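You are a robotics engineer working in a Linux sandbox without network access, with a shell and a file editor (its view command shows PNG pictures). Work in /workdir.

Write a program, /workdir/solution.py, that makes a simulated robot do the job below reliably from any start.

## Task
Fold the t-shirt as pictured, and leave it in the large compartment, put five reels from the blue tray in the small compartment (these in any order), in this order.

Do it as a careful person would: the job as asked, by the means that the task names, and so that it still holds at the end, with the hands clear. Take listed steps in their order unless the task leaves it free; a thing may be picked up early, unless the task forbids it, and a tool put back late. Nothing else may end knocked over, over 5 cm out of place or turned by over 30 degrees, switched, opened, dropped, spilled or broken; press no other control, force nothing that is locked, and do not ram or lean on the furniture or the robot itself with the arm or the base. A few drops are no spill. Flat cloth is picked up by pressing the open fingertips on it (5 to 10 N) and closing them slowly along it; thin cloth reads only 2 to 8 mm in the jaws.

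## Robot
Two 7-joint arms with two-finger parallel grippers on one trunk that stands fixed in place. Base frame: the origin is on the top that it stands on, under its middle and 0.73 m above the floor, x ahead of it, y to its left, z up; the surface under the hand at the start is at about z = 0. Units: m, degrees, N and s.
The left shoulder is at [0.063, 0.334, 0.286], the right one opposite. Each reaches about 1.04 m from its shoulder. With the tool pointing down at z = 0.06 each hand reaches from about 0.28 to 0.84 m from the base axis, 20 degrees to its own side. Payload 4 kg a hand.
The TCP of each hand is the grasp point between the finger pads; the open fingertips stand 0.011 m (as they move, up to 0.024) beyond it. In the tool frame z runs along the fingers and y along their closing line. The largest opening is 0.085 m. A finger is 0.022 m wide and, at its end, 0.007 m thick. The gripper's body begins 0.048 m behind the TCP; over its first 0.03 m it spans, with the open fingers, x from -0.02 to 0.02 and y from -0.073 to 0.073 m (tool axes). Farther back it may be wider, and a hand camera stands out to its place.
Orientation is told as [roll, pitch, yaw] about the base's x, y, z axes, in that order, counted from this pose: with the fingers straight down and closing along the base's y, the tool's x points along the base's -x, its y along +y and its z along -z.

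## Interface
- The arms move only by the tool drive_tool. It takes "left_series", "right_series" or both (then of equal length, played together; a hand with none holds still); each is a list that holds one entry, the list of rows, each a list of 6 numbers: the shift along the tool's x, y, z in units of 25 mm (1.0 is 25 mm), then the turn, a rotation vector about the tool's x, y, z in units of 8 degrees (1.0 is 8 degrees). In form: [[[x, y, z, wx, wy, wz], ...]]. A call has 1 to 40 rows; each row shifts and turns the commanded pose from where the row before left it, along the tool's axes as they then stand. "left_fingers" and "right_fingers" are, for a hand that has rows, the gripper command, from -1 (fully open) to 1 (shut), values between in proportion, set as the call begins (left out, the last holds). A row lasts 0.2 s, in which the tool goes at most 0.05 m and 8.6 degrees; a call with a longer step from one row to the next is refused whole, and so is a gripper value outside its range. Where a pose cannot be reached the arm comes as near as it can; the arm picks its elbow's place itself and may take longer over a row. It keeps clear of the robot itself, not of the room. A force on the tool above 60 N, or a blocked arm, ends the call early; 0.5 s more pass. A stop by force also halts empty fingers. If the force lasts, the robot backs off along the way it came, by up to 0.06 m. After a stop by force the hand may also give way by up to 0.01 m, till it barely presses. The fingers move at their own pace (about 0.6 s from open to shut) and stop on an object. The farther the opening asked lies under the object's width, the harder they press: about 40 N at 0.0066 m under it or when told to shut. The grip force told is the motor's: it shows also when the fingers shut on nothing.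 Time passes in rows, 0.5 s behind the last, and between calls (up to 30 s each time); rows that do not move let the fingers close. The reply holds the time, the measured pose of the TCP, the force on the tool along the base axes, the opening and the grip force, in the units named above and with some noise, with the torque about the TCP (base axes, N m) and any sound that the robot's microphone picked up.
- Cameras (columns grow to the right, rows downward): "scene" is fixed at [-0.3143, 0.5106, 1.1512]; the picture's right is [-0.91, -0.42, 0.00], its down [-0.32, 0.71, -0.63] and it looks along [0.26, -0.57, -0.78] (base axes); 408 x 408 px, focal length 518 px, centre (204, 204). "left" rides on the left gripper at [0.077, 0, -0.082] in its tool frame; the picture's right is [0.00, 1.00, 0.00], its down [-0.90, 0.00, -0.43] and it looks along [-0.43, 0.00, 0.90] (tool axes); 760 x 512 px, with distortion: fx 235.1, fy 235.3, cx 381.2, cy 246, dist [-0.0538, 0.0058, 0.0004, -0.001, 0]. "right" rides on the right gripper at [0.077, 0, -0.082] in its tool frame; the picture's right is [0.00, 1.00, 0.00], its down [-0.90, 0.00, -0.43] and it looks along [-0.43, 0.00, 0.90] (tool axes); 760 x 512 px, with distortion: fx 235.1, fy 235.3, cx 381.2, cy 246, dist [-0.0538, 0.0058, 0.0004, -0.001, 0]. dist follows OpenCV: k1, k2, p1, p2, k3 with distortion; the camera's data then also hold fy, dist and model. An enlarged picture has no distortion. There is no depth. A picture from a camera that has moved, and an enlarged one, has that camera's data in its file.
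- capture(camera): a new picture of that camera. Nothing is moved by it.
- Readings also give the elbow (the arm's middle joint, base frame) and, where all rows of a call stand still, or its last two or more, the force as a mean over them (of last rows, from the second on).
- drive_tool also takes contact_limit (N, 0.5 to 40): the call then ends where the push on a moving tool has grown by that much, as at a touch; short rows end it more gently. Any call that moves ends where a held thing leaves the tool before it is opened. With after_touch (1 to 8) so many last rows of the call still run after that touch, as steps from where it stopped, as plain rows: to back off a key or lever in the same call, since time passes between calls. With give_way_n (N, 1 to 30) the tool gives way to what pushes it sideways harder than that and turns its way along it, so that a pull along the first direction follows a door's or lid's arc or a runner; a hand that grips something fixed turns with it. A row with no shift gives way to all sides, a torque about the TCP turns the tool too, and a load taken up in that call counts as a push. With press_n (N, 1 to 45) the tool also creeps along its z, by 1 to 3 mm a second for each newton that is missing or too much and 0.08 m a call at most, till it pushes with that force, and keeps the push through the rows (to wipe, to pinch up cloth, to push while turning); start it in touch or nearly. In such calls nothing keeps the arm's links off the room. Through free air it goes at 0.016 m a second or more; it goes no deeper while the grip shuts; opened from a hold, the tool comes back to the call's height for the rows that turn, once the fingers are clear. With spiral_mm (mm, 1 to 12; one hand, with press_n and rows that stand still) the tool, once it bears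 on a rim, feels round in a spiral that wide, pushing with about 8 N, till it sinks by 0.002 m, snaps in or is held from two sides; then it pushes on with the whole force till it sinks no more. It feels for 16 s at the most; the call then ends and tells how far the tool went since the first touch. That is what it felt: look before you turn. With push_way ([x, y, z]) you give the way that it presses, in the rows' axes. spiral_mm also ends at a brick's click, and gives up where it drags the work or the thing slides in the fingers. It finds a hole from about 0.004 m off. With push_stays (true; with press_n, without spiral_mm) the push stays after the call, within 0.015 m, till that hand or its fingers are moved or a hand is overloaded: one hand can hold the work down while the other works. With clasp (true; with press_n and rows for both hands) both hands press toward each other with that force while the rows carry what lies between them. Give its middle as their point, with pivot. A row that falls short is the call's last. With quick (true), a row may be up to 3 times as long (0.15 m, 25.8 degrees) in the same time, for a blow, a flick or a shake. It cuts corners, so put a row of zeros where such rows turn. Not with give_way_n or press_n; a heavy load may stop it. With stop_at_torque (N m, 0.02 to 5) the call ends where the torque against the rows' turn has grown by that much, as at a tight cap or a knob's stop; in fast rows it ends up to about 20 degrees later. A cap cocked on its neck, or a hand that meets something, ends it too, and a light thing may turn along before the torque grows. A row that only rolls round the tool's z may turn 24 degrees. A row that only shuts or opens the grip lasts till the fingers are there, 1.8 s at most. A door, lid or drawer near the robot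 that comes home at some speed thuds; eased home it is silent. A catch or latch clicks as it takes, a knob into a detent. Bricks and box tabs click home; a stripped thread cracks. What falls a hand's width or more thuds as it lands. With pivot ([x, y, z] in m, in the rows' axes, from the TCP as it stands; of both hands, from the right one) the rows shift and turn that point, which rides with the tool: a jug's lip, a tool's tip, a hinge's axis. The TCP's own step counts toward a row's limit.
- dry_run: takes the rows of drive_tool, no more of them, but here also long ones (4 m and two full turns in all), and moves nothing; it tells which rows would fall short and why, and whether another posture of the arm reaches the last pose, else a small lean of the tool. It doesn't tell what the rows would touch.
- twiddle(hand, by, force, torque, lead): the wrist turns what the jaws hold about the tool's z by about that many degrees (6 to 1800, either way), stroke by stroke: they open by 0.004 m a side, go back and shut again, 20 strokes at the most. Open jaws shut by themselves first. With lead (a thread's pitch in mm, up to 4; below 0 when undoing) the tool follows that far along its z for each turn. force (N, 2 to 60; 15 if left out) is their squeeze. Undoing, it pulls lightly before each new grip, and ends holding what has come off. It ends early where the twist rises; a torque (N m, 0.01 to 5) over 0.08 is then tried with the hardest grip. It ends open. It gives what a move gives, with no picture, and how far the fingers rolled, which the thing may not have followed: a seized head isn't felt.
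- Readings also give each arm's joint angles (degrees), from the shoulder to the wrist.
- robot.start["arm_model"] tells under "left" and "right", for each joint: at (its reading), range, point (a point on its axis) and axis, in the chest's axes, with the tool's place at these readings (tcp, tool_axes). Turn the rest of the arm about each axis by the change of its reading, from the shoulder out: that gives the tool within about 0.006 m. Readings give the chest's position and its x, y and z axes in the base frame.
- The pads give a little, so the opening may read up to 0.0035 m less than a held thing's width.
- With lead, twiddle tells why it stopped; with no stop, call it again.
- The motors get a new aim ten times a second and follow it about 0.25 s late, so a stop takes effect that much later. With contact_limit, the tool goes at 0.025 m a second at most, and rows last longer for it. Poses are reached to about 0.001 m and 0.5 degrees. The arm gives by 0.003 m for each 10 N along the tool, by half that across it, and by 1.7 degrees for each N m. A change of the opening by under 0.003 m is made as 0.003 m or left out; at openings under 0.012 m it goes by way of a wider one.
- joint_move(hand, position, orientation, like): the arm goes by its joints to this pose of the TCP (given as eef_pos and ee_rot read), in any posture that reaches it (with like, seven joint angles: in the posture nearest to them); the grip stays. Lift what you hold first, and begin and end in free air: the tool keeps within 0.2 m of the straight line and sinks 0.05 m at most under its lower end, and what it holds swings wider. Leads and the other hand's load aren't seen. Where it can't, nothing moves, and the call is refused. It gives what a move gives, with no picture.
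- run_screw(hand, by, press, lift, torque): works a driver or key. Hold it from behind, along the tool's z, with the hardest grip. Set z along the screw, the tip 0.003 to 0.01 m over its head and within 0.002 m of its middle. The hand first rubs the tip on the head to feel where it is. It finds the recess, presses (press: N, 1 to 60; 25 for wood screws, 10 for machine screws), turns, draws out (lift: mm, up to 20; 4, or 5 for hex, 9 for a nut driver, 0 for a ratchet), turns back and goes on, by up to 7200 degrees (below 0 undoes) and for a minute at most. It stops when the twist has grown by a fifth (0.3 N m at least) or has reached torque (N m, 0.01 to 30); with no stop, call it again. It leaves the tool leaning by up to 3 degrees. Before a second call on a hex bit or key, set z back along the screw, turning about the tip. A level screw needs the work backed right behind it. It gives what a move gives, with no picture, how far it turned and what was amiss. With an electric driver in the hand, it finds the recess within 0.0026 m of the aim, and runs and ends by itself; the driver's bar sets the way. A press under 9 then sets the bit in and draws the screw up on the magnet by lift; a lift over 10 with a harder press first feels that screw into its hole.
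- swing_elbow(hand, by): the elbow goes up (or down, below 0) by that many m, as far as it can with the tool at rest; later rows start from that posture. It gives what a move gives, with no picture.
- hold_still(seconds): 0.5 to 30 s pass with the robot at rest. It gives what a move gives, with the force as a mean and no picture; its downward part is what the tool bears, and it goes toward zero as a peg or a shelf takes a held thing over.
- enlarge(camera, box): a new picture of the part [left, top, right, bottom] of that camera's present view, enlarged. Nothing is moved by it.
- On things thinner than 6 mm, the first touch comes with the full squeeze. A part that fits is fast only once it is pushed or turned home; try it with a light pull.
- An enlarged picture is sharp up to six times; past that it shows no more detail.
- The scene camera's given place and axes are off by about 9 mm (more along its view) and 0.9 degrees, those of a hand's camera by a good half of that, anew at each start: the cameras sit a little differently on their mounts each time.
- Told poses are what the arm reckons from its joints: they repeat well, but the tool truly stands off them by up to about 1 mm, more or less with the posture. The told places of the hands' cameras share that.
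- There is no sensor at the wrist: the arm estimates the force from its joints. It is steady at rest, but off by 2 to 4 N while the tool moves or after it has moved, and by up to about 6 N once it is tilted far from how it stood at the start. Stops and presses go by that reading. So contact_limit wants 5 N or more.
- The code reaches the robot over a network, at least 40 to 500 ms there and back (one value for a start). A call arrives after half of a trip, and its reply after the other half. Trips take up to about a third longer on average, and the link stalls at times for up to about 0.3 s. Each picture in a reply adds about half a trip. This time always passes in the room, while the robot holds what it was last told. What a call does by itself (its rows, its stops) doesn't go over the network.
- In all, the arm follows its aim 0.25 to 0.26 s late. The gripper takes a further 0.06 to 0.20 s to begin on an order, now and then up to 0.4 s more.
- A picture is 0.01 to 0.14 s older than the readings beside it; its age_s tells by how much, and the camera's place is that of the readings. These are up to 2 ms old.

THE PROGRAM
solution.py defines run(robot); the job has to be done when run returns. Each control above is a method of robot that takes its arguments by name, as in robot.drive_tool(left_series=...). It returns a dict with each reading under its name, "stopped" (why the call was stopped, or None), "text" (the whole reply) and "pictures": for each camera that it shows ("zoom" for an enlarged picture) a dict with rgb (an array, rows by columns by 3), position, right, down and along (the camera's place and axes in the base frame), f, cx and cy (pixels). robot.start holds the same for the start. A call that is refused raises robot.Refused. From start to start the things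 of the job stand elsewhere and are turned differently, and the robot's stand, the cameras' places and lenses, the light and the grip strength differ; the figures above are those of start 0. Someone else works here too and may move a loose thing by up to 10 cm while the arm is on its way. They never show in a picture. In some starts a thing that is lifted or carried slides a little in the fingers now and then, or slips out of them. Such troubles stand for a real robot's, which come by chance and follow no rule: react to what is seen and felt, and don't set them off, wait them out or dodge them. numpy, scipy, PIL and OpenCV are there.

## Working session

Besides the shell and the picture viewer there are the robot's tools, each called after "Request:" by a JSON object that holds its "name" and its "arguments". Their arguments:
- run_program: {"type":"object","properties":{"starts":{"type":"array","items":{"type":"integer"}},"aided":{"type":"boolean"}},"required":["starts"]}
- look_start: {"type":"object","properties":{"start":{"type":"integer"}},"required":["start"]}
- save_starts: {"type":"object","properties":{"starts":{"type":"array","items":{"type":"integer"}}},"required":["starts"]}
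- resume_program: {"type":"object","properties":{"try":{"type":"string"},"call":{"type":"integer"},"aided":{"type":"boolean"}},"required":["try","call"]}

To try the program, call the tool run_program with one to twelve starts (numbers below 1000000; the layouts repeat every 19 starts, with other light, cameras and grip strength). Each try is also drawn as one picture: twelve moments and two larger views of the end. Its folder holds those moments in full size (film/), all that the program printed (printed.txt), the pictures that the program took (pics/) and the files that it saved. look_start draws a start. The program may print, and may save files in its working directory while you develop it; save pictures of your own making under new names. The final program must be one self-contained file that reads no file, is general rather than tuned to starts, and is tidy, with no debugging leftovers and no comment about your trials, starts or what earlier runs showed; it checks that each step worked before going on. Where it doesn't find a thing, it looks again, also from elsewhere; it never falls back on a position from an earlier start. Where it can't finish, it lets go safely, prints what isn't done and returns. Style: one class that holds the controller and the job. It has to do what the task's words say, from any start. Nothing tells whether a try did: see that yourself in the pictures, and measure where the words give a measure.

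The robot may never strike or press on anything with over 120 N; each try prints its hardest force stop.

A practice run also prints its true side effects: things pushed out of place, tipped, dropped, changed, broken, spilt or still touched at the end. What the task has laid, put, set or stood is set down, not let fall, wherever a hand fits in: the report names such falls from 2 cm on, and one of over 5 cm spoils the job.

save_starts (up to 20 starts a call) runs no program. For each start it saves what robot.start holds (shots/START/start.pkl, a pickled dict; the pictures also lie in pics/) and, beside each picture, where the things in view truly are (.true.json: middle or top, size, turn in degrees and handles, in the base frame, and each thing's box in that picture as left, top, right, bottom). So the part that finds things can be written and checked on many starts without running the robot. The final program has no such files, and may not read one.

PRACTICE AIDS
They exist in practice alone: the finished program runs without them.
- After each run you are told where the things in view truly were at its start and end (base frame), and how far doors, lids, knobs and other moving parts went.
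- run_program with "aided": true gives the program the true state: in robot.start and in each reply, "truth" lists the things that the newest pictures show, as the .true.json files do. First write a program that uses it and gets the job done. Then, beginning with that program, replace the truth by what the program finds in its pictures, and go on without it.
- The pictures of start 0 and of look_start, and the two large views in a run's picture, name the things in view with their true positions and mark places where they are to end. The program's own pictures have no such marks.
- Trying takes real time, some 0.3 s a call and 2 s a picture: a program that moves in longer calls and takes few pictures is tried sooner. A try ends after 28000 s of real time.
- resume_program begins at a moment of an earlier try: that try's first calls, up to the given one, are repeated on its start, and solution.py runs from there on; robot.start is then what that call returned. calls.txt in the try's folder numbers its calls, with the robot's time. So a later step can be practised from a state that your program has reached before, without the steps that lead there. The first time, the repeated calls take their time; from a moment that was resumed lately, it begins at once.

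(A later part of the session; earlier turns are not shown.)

```bash
cd /workdir && ls && wc -l src/*.py && cat dev.py
```

```text
__pycache__
after.py
dev.py
exp1.py
exp10.py
exp11.py
exp12.py
exp13.py
exp14.py
exp15.py
exp16.py
exp17.py
exp2.py
exp3.py
exp4.py
exp5.py
exp6.py
exp7.py
exp8.py
exp9.py
fake.py
first.py
folds.py
kin.py
lays.py
lib.py
mont.py
old
pics
runs
shots
show.sh
solution.py
src
start0
summ.py
t2.py
t_a.py
t_cal.py
t_ctl.py
t_fake1.py
t_fake2.py
t_fake3.py
t_find.py
t_h.py
t_heap.py
t_heap2.py
t_hem.py
t_jm.py
t_pinch.py
t_print.py
t_rect.py
t_rope.py
t_shirt.py
t_st.py
t_states.py
w
  161 src/00_head.py
   66 src/10_view.py
   42 src/12_mount.py
  104 src/14_find.py
  131 src/16_shirt.py
  161 src/50_motion.py
   85 src/55_posture.py
   85 src/60_look.py
  101 src/65_rigid.py
  209 src/70_spread.py
  188 src/75_fold.py
  131 src/80_reels.py
   56 src/90_job.py
 1520 total
import sys,os,time,glob,pickle,json
import numpy as np, cv2
def build(root='/workdir/src'):
    return ''.join(open(f).read() for f in sorted(glob.glob(root+'/*.py')))
exec(compile(build(),'built','exec'),globals())
def save(p,im): cv2.imwrite(p,np.ascontiguousarray(im[...,::-1] if im.ndim==3 else im))
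def load(p):
    c=json.load(open(p.replace('.png','.json')))
    for k in('position','right','down','along'): c[k]=np.array(c[k])
    c['rgb']=cv2.imread(p)[...,::-1].copy(); return c
def ortho(c,x0=-0.1,x1=0.7,y0=-0.8,y1=0.45,res=0.002,z=0):
    X,Y=np.meshgrid(np.arange(x1,x0,-res),np.arange(y1,y0,-res),indexing='ij')
    uv=project(c,np.stack([X,Y,np.full_like(X,z)],-1)).astype(np.float32)
    return cv2.remap(c['rgb'],uv[...,0],uv[...,1],cv2.INTER_CUBIC)
def grid(im,x1=0.7,y1=0.45,res=0.002,step=0.1):
    im=im.copy()
    for k in np.arange(-2,2,step):
        r=int(round((x1-k)/res)); c=int(round((y1-k)/res))
        if 0<=r<im.shape[0]: im[r,::6]=(0,0,255); cv2.putText(im,f'{k:.2f}',(2,r-2),0,0.35,(0,0,255),1)
        if 0<=c<im.shape[1]: im[::6,c]=(0,0,255); cv2.putText(im,f'{k:.2f}',(c+2,10),0,0.35,(0,0,255),1)
    return im
def runno():
    import re; return int(re.search(r'runs/(\d+)',os.getcwd()).group(1))
def stno():
    import re; return int(re.search(r'start(\d+)',os.getcwd()).group(1))
def truth0(name,st=None):
    st=stno() if st is None else st
    for c in('scene','left','right'):
        for t in json.load(open(f'/workdir/shots/{st%19}/pics/000_{c}.true.json'))['things']:
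            if name in t['name']: return t
    if name=='kit tray':
        t,d=(truth0('large comp',st),LARGE) if truth0('large comp',st) else (truth0('small comp',st),SMALL)
        t=dict(t or dict(top=[0.22,-0.57],yaw=-90)); t['centre']=list(np.array(t['top'][:2])-d*heading(t['yaw']+90)); return t

import traceback, functools
def short(a):
    if isinstance(a,np.ndarray):
        if a.ndim==1 and len(a)<=12: return '['+','.join(f'{v:.3f}' for v in a)+']'
        return f'<{a.shape}>'
    if isinstance(a,(float,np.floating)): return f'{a:.3f}'
    if isinstance(a,(list,tuple)): return '('+','.join(map(short,a[:6]))+')'
    if isinstance(a,dict): return '{'+','.join(f'{k}:{short(v)}' for k,v in list(a.items())[:2])+'}'
    if isinstance(a,SimpleNamespace):
        if hasattr(a,'name'): return a.name
        if hasattr(a,'widths'): return f'pose{short(a.pose)} w{mm(a.widths)} near{mm(a.near)} far{mm(a.far)}'
        return 'shirt'
    if callable(a): return 'f'
    return str(a)[:80]
def mm(a): return str((np.array(a)*1000).round().astype(int).tolist()).replace(', ',',')
D=None
def px(sh,p): return tuple(((sh.view.corner-np.asarray(p)[:2])[::-1]*1000).round().astype(int).tolist())
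def resave(sh):
    if hasattr(sh,'file'): cv2.imwrite(sh.file,sh.im[:600,170:970,::-1],[cv2.IMWRITE_JPEG_QUALITY,88])
_shirt_in,_match,_settle,_tip_near,_refine,_search,_reels_in=shirt_in,match,settle,tip_near,refine,search,reels_in
def shirt_in(cam,*a):
    sh=_shirt_in(cam,*a)
    if D is not None:
        if sh is None: D.log('   no shirt')
        else:
            sh.im=sh.view.rgb.copy()
            for p in sh.border[::2]: sh.im[px(sh,p)[1]%sh.im.shape[0],px(sh,p)[0]%sh.im.shape[1]]=(0,255,0)
            sh.file=f's{D.n:03d}.jpg'; resave(sh)
            D.log(f'   shirt {sh.file} mid{mm(sh.middle)} area {sh.mask.sum()/1e6:.3f} print {(sh.pale&sh.mask).sum()/1e6/PRINT_AREA:.2f}')
    return sh
def overlay(sh,corners,pose,col):
    if hasattr(sh,'im'):
        P=placed(pose,corners)
        for a,b in zip(P,P[1:]): cv2.line(sh.im,px(sh,a),px(sh,b),col,1)
        resave(sh)
def match(sh,corners):
    global D
    d,D=D,None
    try: r=_match(sh,corners)
    finally: D=d
    if D is not None:
        D.log(f'   match {len(corners)} {short(r[0])} {r[1]:.2f}')
        if r[1]>0.6: overlay(sh,corners,r[0],(0,0,255) if len(corners)==4 else (255,255,0))
    return r
def settle(sh,corners,pose):
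    r=_settle(sh,corners,pose)
    if D is not None: D.log(f'   settle {len(corners)} {short(r[0])} {r[1]:.2f}'); overlay(sh,corners,r[0],(0,255,255))
    return r
def tip_near(sh,guess,*a):
    r=_tip_near(sh,guess,*a)
    if D is not None:
        D.log(f'   tip guess{mm(guess)} -> {mm(r)}')
        if hasattr(sh,'im'): cv2.circle(sh.im,px(sh,r),4,(255,0,0),1); resave(sh)
    return r
def refine(thing,cams,pose):
    r=_refine(thing,cams,pose)
    if D is not None: D.log(f'   refine {thing.name} {short(pose)} -> {short(r)}', D.true(thing.name))
    return r
def search(thing,cams):
    r=_search(thing,cams)
    if D is not None: D.log(f'   search {thing.name} {short(r)}')
    return r
def reels_in(cam,area):
    r=_reels_in(cam,area)
    if D is not None: D.log(f'   reels {mm(r)}', 'true '+mm([t['centre'][:2] for t in D.truth or [] if t['name']=='reel']) if D.truth else '')
    return r
KEEP=('models','chest','shut','mounts','wood','place','home','reels')
def states(run):
    out={}
    with open(f'/workdir/runs/{run}/states.pkl','rb') as f:
        while True:
            try: n,z=pickle.load(f)
            except EOFError: return out
            out[n]=z
class Dev(Packer):
    def __init__(s,robot,resume=None):
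        global D
        D=s; s.logf=open('log.txt','w',buffering=1); s.n=0; s.t0=time.time(); s.truth=robot.start.get('truth'); s.depth=0; s.sf=open('states.pkl','wb'); s.last=''
        if resume:
            z=states(resume[0])[resume[1]]; robot.start['arm_model']=z['models']; robot.start.setdefault('chest position',z['chest'])
        super().__init__(robot)
        if resume: s.__dict__.update(z); s.n=resume[1]
    def log(s,*a): print(*a,file=s.logf)
    def true(s,name):
        for t in s.truth or []:
            if name in t['name']:
                a=(t['yaw']+180)%180-90; c=np.array(t['centre'][:2])
                if name=='leaflet': c=c-0.0965*heading(a)
                return f'true {short(np.r_[c,a])}'
        return ''
    def dump(s): pickle.dump((s.n,{k:v for k,v in s.__dict__.items() if k not in('robot','state','logf','sf','truth','n','depth','last','t0')}),s.sf); s.sf.flush()
    def call(s,name,**k):
        s.dump()
        r=super().call(name,**k); s.n+=1
        hs=[h for h in HANDS if h+'_series' in k or k.get('hand')==h]
        for h in hs:
            s.log(f"#{s.n} {r['time']:.0f}s/{time.time()-s.t0:.0f} {h[0]}{'J' if name=='joint_move' else ''} {mm(r[h+'_eef_pos'])} {[int(round(a)) for a in r[h+'_ee_rot']]} F{[int(round(f)) for f in r[h+'_wrist_force']]} g{r[h+'_finger_gap']*1000:.1f} q{[int(a) for a in r[h+'_joint angles']]}".replace(', ',','), ('STOP '+r['stopped'][:70]) if r['stopped'] else '')
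        if not hs: s.log(f"#{s.n} {r['time']:.0f}s {name} {k.get('camera','')}")
        ex=[l for l in r['text'].split('\n') if not l.startswith(('left','right','time','chest','stopped')) and 'so far' not in l and 'pics/' not in l and l.strip() and l!='taken' and 'of its own' not in l]
        if ex: s.log('   !!',str(ex)[:200])
        if r.get('truth'):
            s.truth=r['truth']
            for t in s.truth:
                if 'shirt' in t['name']:
                    l=f"   S top {mm(t['top_z'])} own {mm(t['own_corners'])} neck {mm(t['neck'])} open {t['lies_open']}"
                    if l!=s.last: s.log(l)
                    s.last=l
        return r
    def go(s,f):
        try: f()
        except Exception: s.log(traceback.format_exc()); print(traceback.format_exc()[-600:])
        s.dump()
def traced(name):
    f=getattr(Packer,name)
    def g(s,*a,**k):
        s.log(f"{'>'*(s.depth+1)} {name} @{s.n} {s.state['time']:.0f}s "+' '.join(map(short,a))); s.depth+=1
        try:
            r=f(s,*a,**k)
            if r is not None: s.log(f"{'<'*s.depth} {name} {short(r)}")
            return r
        except Failed as e:
            s.log(f"{'<'*s.depth} {name} FAILED @{s.n} {e}"); raise
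        finally: s.depth-=1
    setattr(Dev,name,g)
import inspect as _i
QUIET='pose gap tips holds base forward awkwardness way_round call drive move finger_command jaws strain easy fingers_at travel rest_pose lift_off rest take_stand raw_picture corrected picture spot confirm overview tray_grip check_hold carry facing by_hem straight_up tip_grip arc in_small slot_pose reel_grip attempt work see_shirt approach __init__ release'.split()
for _n,_f in list(Packer.__dict__.items()):
    if _i.isfunction(_f) and _n not in QUIET and not _n.startswith('_'): traced(_n)
def pic_of(run,n):
    """the corrected picture that call n of a run took"""
    calls=[l.split() for l in open(f'/workdir/runs/{run}/calls.txt')]
    P=sorted(f for f in glob.glob(f'/workdir/runs/{run}/pics/*.png') if not os.path.basename(f).startswith('000_'))
    shots=[int(c[0]) for c in calls if c[-1] in('capture','enlarge')]
    f=P[len(P)-1-shots[::-1].index(n)] if len(P)<len(shots) else P[shots.index(n)]
    hand=[l.split()[3] for l in open(f'/workdir/runs/{run}/log.txt') if l.startswith(f'#{n} ')][0]
    S=states(run); z=S[max(S)]; cam=Packer.prepared(load(f)); cam['file']=f
    return dict(remounted(cam,z['mounts'][hand]),wood=z['wood'][hand],tint=chroma(cam['rgb'],0.7)-z['wood'][hand])
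def sub(p,a,b):
    p='/workdir/src/'+[f for f in sorted(os.listdir('/workdir/src')) if f.startswith(p)][0]
    s=open(p).read(); assert s.count(a)==1,(p,s.count(a),a); open(p,'w').write(s.replace(a,b))
```

```bash
cd /workdir && cat src/00_head.py src/10_view.py src/16_shirt.py
```

```text
"""Spread and fold a t-shirt, lay it in the kit tray, then move five reels into the tray."""
from itertools import count
from types import SimpleNamespace

import cv2
import numpy as np
from scipy import ndimage
from scipy.optimize import least_squares
from scipy.spatial import cKDTree
from scipy.spatial.transform import Rotation

HANDS = ("left", "right")
SIDE = {"left": 1.0, "right": -1.0}
DOWN = np.diag([-1.0, 1.0, -1.0])   # tool axes with the fingers straight down
UP = np.array([0.0, 0.0, 1.0])
UPPER_ARM, FOREARM = 0.421, 0.314
WRIST = 0.31                        # from the wrist joint to the TCP
OPEN = 0.085                        # largest opening of the jaws
WALL = 0.65                         # x of the wall behind the bench
TIPS = 0.0243                       # from the TCP to the closed fingertips
MIDDLE = -0.15                      # y of the strip of bench on which both hands work
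PANEL_HALF, PANEL_LEAN = 0.21, 30.0  # half the leaflet's width, and how far it leans back
TRAY = (0.1775, 0.1175, 0.022)      # the kit tray: half its length, half its width, its height
FLOOR = 0.004                       # height of the trays' floors
LARGE, SMALL = 0.039, -0.137        # middles of the compartments along the kit tray
REEL, REEL_TOP = 0.033, 0.026       # a reel's width, and the height of its top in a tray
CARRY = 0.038                       # how high a reel is lifted on its way
HAND_OVER = np.array([0.448, -0.54, 0.0])   # where the leaflet goes from one hand to the other
PARKED = np.array([0.448, -0.97, 0.0])      # and where it waits
PATIENCE = 1700                     # no new attempt on the shirt begins after so many seconds


class Failed(Exception):
    """A step did not work out."""


# ---------------------------------------------------------------- geometry

def unit(v):
    v = np.asarray(v, float)
    return v / max(np.linalg.norm(v), 1e-12)


def at(xy, z):
    return np.array([xy[0], xy[1], z], float)


def heading(degrees):
    return np.array([np.cos(np.radians(degrees)), np.sin(np.radians(degrees))])


def bearing(v):
    return float(np.degrees(np.arctan2(v[1], v[0])))


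def left_of(v):
    return np.array([-v[1], v[0]], float)


def turn(axis, degrees):
    """Rotation matrix about a unit axis."""
    x, y, z = axis
    k = np.array([[0, -z, y], [z, 0, -x], [-y, x, 0]])
    a = np.radians(degrees)
    return np.eye(3) + np.sin(a) * k + (1 - np.cos(a)) * k @ k


def placed(pose, points):
    """Points (flat or with height) of a thing's own frame in the base frame, for its pose (x, y, turn)."""
    points = np.asarray(points, float)
    size = points.shape[-1]
    return points @ turn(UP, pose[2])[:size, :size].T + at(pose, 0)[:size]


def own(pose, points):
    """Flat points of the base frame in a thing's own frame."""
    return (np.asarray(points, float) - pose[:2]) @ turn(UP, pose[2])[:2, :2]


def rpy(roll=0.0, pitch=0.0, yaw=0.0):
    return Rotation.from_euler("xyz", [roll, pitch, yaw], degrees=True).as_matrix() @ DOWN


def tool(along, closing):
    """Tool axes from the way the fingers point and their closing line."""
    z = unit(along)
    y = np.asarray(closing, float)
    y = unit(y - z * (y @ z))
    return np.column_stack([np.cross(y, z), y, z])


def rotvec(matrix):
    return Rotation.from_matrix(matrix).as_rotvec()


def tip_length(gap):
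    """How far the fingertips stand beyond the TCP at this opening."""
    return float(np.interp(gap, [0.0, 0.02, 0.043, 0.06, 0.075, OPEN],
                           [0.0243, 0.0238, 0.0217, 0.0187, 0.0148, 0.011]))


def wall_room(tcp, rot):
    """Room (m) left between the wall and the gripper with its camera."""
    parts = [([0.077, 0, -0.082], 0.04), ([0, 0.05, -0.06], 0.028), ([0, -0.05, -0.06], 0.028),
             ([0, 0, -WRIST], 0.055)]
    return min(WALL - (tcp + rot @ centre)[0] - radius for centre, radius in parts)


def flip_if(rot, wrong):
    """The same grip with the camera on the other side, if it is on the wrong one."""
    return rot @ turn(UP, 180) if wrong else rot


def with_tips_at(xy, z, rot):
    """The pose that has the closed fingertips at this place."""
    return at(xy, z) - TIPS * rot[:, 2], rot


def raised(pose, by):
    return pose[0] + by * UP, pose[1]


def together(steps):
    """The paths of the hands from a list of steps, each of which has a pose for every hand."""
    return {hand: [step[hand] for step in steps] for hand in steps[0]}


def project(cam, points):
    """Pixels of points given in the base frame."""
    d = np.asarray(points, float) - cam["position"]
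    depth = np.maximum(d @ cam["along"], 1e-4)
    x, y = d @ cam["right"] / depth, d @ cam["down"] / depth
    if cam.get("dist") is not None:
        k1, k2, p1, p2, k3 = cam["dist"]
        r2 = np.minimum(x * x + y * y, 9.0)
        g = 1 + r2 * (k1 + r2 * (k2 + r2 * k3))
        x, y = (x * g + 2 * p1 * x * y + p2 * (r2 + 2 * x * x),
                y * g + p1 * (r2 + 2 * y * y) + 2 * p2 * x * y)
    return np.stack([cam["cx"] + cam["f"] * x, cam["cy"] + cam.get("fy", cam["f"]) * y], -1)


def rays(cam, pixels):
    """Lines of sight of pixels, in the base frame."""
    pixels = np.asarray(pixels, float)
    x0 = (pixels[..., 0] - cam["cx"]) / cam["f"]
    y0 = (pixels[..., 1] - cam["cy"]) / cam.get("fy", cam["f"])
    x, y = x0, y0
    if cam.get("dist") is not None:
        k1, k2, p1, p2, k3 = cam["dist"]
        for _ in range(10):
            r2 = x * x + y * y
            g = 1 + r2 * (k1 + r2 * (k2 + r2 * k3))
            x, y = ((x0 - 2 * p1 * x * y - p2 * (r2 + 2 * x * x)) / g,
                    (y0 - p1 * (r2 + 2 * y * y) - 2 * p2 * x * y) / g)
    return x[..., None] * cam["right"] + y[..., None] * cam["down"] + cam["along"]


def on_plane(cam, pixels, z=0.0):
    d = rays(cam, pixels)
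    return cam["position"] + d * ((z - cam["position"][2]) / d[..., 2])[..., None]


# ---------------------------------------------------------------- pictures

def chroma(rgb, blur):
    """Log red/green and log blue/green: nearly the same in light and in shade."""
    log = np.log(cv2.GaussianBlur(rgb.astype(np.float32), (0, 0), blur) + 4)
    return np.dstack([log[..., 0] - log[..., 1], log[..., 2] - log[..., 1]])


def disc(radius):
    return cv2.getStructuringElement(cv2.MORPH_ELLIPSE, (2 * int(radius) + 1,) * 2)


def opened(mask, radius):
    return cv2.morphologyEx(mask.astype(np.uint8), cv2.MORPH_OPEN, disc(radius)) > 0


def closed(mask, radius):
    return cv2.morphologyEx(mask.astype(np.uint8), cv2.MORPH_CLOSE, disc(radius)) > 0


def largest(mask):
    count, labels, stats, _ = cv2.connectedComponentsWithStats(mask.astype(np.uint8))
    return labels == 1 + np.argmax(stats[1:, cv2.CC_STAT_AREA]) if count > 1 else mask.astype(bool)


def free_of_gripper(cam):
    """The part of a hand camera's picture that its own gripper leaves free."""
    rows, columns = np.mgrid[:cam["rgb"].shape[0], :cam["rgb"].shape[1]]
    x, y = (columns - cam["cx"]) / cam["f"], (rows - cam["cy"]) / cam["f"]
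    brightest = cv2.GaussianBlur(cam["rgb"].max(-1), (0, 0), 1.5)
    gripper = (y > 0.13 + 0.55 * np.maximum(np.abs(x) - 0.6, 0)) & (brightest < 0.5 * np.median(brightest))
    return cv2.dilate(gripper.astype(np.uint8), disc(0.035 * cam["f"])) == 0


def lookup(cam, image, points, order=0):
    """An image's values at points of the room; nan where the camera does not see them."""
    pixels = project(cam, points)
    image = np.where(cam["free"], image, np.nan).astype(np.float32)
    return ndimage.map_coordinates(image, [pixels[..., 1], pixels[..., 0]], order=order, cval=np.nan)


def top_view(cam, area, z, res=0.001):
    """A picture redrawn as seen from straight above, on the level plane at height z."""
    x, y = np.meshgrid(np.arange(area[1], area[0], -res), np.arange(area[3], area[2], -res), indexing="ij")
    pixels = project(cam, np.dstack([x, y, np.full_like(x, z)])).astype(np.float32)
    rgb = cv2.remap(cam["rgb"], pixels, None, cv2.INTER_CUBIC, borderMode=cv2.BORDER_REPLICATE)
    return SimpleNamespace(
        rgb=rgb, res=res, corner=np.array([area[1], area[3]]), xy=np.dstack([x, y]),
        seen=cv2.remap(cam["free"].astype(np.uint8), pixels, None, cv2.INTER_NEAREST) > 0,
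        light=cv2.GaussianBlur(rgb.astype(np.float32).mean(-1), (0, 0), 1.0),
        tint=chroma(rgb, 1.2) - cam.get("wood", 0.0))


def sample(view, image, xy):
    """The values of one of a top view's images at flat points."""
    cells = np.moveaxis((view.corner - np.asarray(xy, float)) / view.res, -1, 0)
    return ndimage.map_coordinates(image.astype(np.float32), cells, order=1)


def wood_colour(cam):
    """The bench's chroma as this camera sees it."""
    view = top_view(cam, (0.05, 0.6, -0.75, 0.35), 0.0, 0.004)
    colours = view.tint[view.seen & (view.light > 50)]
    return np.median(colours[colours[:, 1] < np.percentile(colours[:, 1], 40)], axis=0)


# ---------------------------------------------------------------- seeing the shirt
# The shirt's own frame begins in the middle of its hem; x runs to the collar, y to the left.

HEM_HALF, LENGTH = 0.16, 0.435
SLEEVE_TIP = (0.32, 0.247)
LEFT_HALF = [(0.0, HEM_HALF), (0.257, HEM_HALF), (0.25, 0.213), SLEEVE_TIP, (0.39, 0.137), (0.422, 0.064),
             (LENGTH, 0.052), (0.42, 0.02)]
RIGHT_HALF = [(x, -y) for x, y in LEFT_HALF[::-1]]
WHOLE = LEFT_HALF + RIGHT_HALF + LEFT_HALF[:1]
HEM = [(0.12, -HEM_HALF), (0.0, -HEM_HALF), (0.0, HEM_HALF), (0.12, HEM_HALF)]
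SHOULDERS = {1: [(0.2, HEM_HALF)] + LEFT_HALF[1:] + RIGHT_HALF[:4],
             -1: LEFT_HALF[-4:] + RIGHT_HALF[:-1] + [(0.2, -HEM_HALF)]}
PRINT_AREA = 0.003                  # of the pale print on its front
PACKET = (0.22, 0.18)               # its length and width when folded


def shirt_in(cam, z=0.003):
    """The shirt in a picture: its region, its border with the outward normals, and its print."""
    view = top_view(cam, (0.0, WALL, -0.75, 0.42), z)
    red, blue = np.moveaxis(view.tint, -1, 0)
    pink = view.seen & (red > 0.06) & (red < 0.75) & (blue + 0.4 * red > 0.36) & (blue > 0.6 * red + 0.05)
    pink = largest(opened(pink, 3))
    if pink.sum() < 2000:
        return None
    light, weight = (cv2.blur(pink * image, (81, 81)) for image in (view.light, np.float32(1)))
    pale = (red < -0.04) & (red > -0.28) & (blue > 0.1) & (view.light * weight > 1.15 * light + 0.1)
    mask = ndimage.binary_fill_holes(largest(closed(pink | pale & closed(pink, 30), 2)))
    cells = max(cv2.findContours(mask.astype(np.uint8), cv2.RETR_EXTERNAL, cv2.CHAIN_APPROX_NONE)[0], key=len)[:, 0]
    border = view.xy[cells[:, 1], cells[:, 0]]
    step = np.roll(border, -6, axis=0) - np.roll(border, 6, axis=0)
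    normals = np.c_[step[:, 1], -step[:, 0]] / np.maximum(np.linalg.norm(step, axis=1, keepdims=True), 1e-9)
    clear = sample(view, view.seen, border + 0.004 * normals) > 0.5
    return SimpleNamespace(view=view, mask=mask, border=border[clear][::2], normals=normals[clear][::2],
                           middle=view.xy[mask].mean(0), area=mask.sum() * view.res ** 2, pale=opened(pale, 2))


def chain(corners):
    """Points every 5 mm along a clockwise chain of corners, with their outward normals."""
    points, normals = [], []
    for a, b in zip(np.array(corners[:-1]), np.array(corners[1:])):
        count = max(int(np.linalg.norm(b - a) / 0.005), 1)
        points += [a + (b - a) * (k + 0.5) / count for k in range(count)]
        normals += [left_of(unit(b - a))] * count
    return np.array(points), np.array(normals)


def settle(shirt, corners, pose):
    """Draw a part of the shirt's pattern onto its border. Returns the pose and the share that fits."""
    points, normals = chain(corners)
    tree = cKDTree(np.c_[shirt.border, 0.015 * shirt.normals])
    for reach in (0.025, 0.018, 0.014, 0.011, 0.01):
        here, outward = placed(pose, points), placed((0, 0, pose[2]), normals)
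        distance, index = tree.query(np.c_[here, 0.015 * outward])
        near = distance < reach
        if near.sum() < 10:
            return pose, 0.0
        lever = here - pose[:2]
        rows = np.c_[outward, np.radians(lever[:, 0] * outward[:, 1] - lever[:, 1] * outward[:, 0])][near]
        gaps = np.sum((shirt.border[index] - here) * outward, 1)[near]
        pose = pose + np.linalg.solve(rows.T @ rows + np.diag([0.1, 0.1, 1e-7]), rows.T @ gaps)
    return pose, near.mean()


def match(shirt, corners):
    """The pose at which a part of the shirt's pattern fits its border best, and the share that fits."""
    points, normals = chain(corners)
    middle, votes = points.mean(0), []
    for angle in range(-180, 180, 4):
        i, j = np.nonzero(placed((0, 0, angle), normals) @ shirt.normals[::2].T > 0.96)
        spots = shirt.border[::2][j] - placed((0, 0, angle), points - middle)[i]
        counts, x, y = np.histogram2d(*spots.T, bins=(100, 150), range=((-0.1, 0.7), (-0.75, 0.45)))
        counts = ndimage.gaussian_filter(counts, 0.8)
        a, b = np.unravel_index(np.argmax(counts), counts.shape)
        votes.append((counts[a, b], np.r_[placed((x[a] + 0.004, y[b] + 0.004, angle), -middle), angle]))
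    votes.sort(key=lambda vote: -vote[0])
    return max((settle(shirt, corners, pose) for _, pose in votes[:14]), key=lambda fit: fit[1])


def tip_near(shirt, guess, way, radius):
    """The point of the border within this radius that lies farthest this way."""
    near = shirt.border[np.linalg.norm(shirt.border - guess, axis=1) < radius]
    if not len(near):
        raise Failed("a corner of the shirt is not where it should be")
    return near[np.argmax(near @ way)]


def bite(shirt, tip, depth=0.017):
    """The point this deep in the cloth from one of its tips."""
    cloth = shirt.view.xy[shirt.mask]
    return tip + depth * unit(cloth[np.linalg.norm(cloth - tip, axis=1) < 0.04].mean(0) - tip)


def flaps(depth, res):
    """How much cloth stands out from the bulk of a heap around each place, given the depth inside its border."""
    radius = min(0.06, 0.8 * depth.max())
    out = np.maximum(ndimage.distance_transform_edt(depth < radius) * res - radius, 0) * (depth > 0)
    return ndimage.gaussian_filter(out, 0.02 / res)


def print_share(shirt, pose, start, end):
    """How much of the print shows on the shirt's middle line, from start to end."""
    x, y = own(pose, shirt.view.xy[shirt.pale]).T
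    return np.sum((x > start) & (x < end) & (np.abs(y) < 0.06)) * shirt.view.res ** 2 / PRINT_AREA


def extent(shirt, pose, starts, way):
    """How far the cloth goes this way from points on it; all in the frame of that pose."""
    steps = np.arange(0, 0.5, 0.001)
    points = placed(pose, np.array(starts, float)[:, None] + steps[:, None] * np.array(way))
    return steps[np.argmin(sample(shirt.view, shirt.mask, points) > 0.5, axis=1)]


def oblong(shirt, pose, length):
    """Measure a folded shirt that lies about at this pose and is about this long.

    Returns its pose (the middle of its near end), its widths from near to far, and where
    it begins and ends along lines from its right side to its left.
    """
    along, across = np.linspace(0.02, length - 0.03, 9), np.linspace(-0.068, 0.068, 9)
    for _ in range(3):
        left, right = (extent(shirt, pose, np.c_[along, 0 * along], (0, s)) for s in (1, -1))
        slope, shift = least_squares(lambda k: k[0] * along + k[1] - (left - right) / 2, [0.0, 0.0],
                                     loss="soft_l1", f_scale=0.002).x
        pose = np.r_[placed(pose, (0, shift)), pose[2] + np.degrees(np.arctan(slope))]
        near, far = (length / 2 + s * extent(shirt, pose, np.c_[0 * across + length / 2, across], (s, 0))
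                     for s in (-1, 1))
        start = np.median(near)
        pose = np.r_[placed(pose, (start, 0)), pose[2]]
    return SimpleNamespace(pose=pose, widths=left + right, near=near - start, far=far - start)
```

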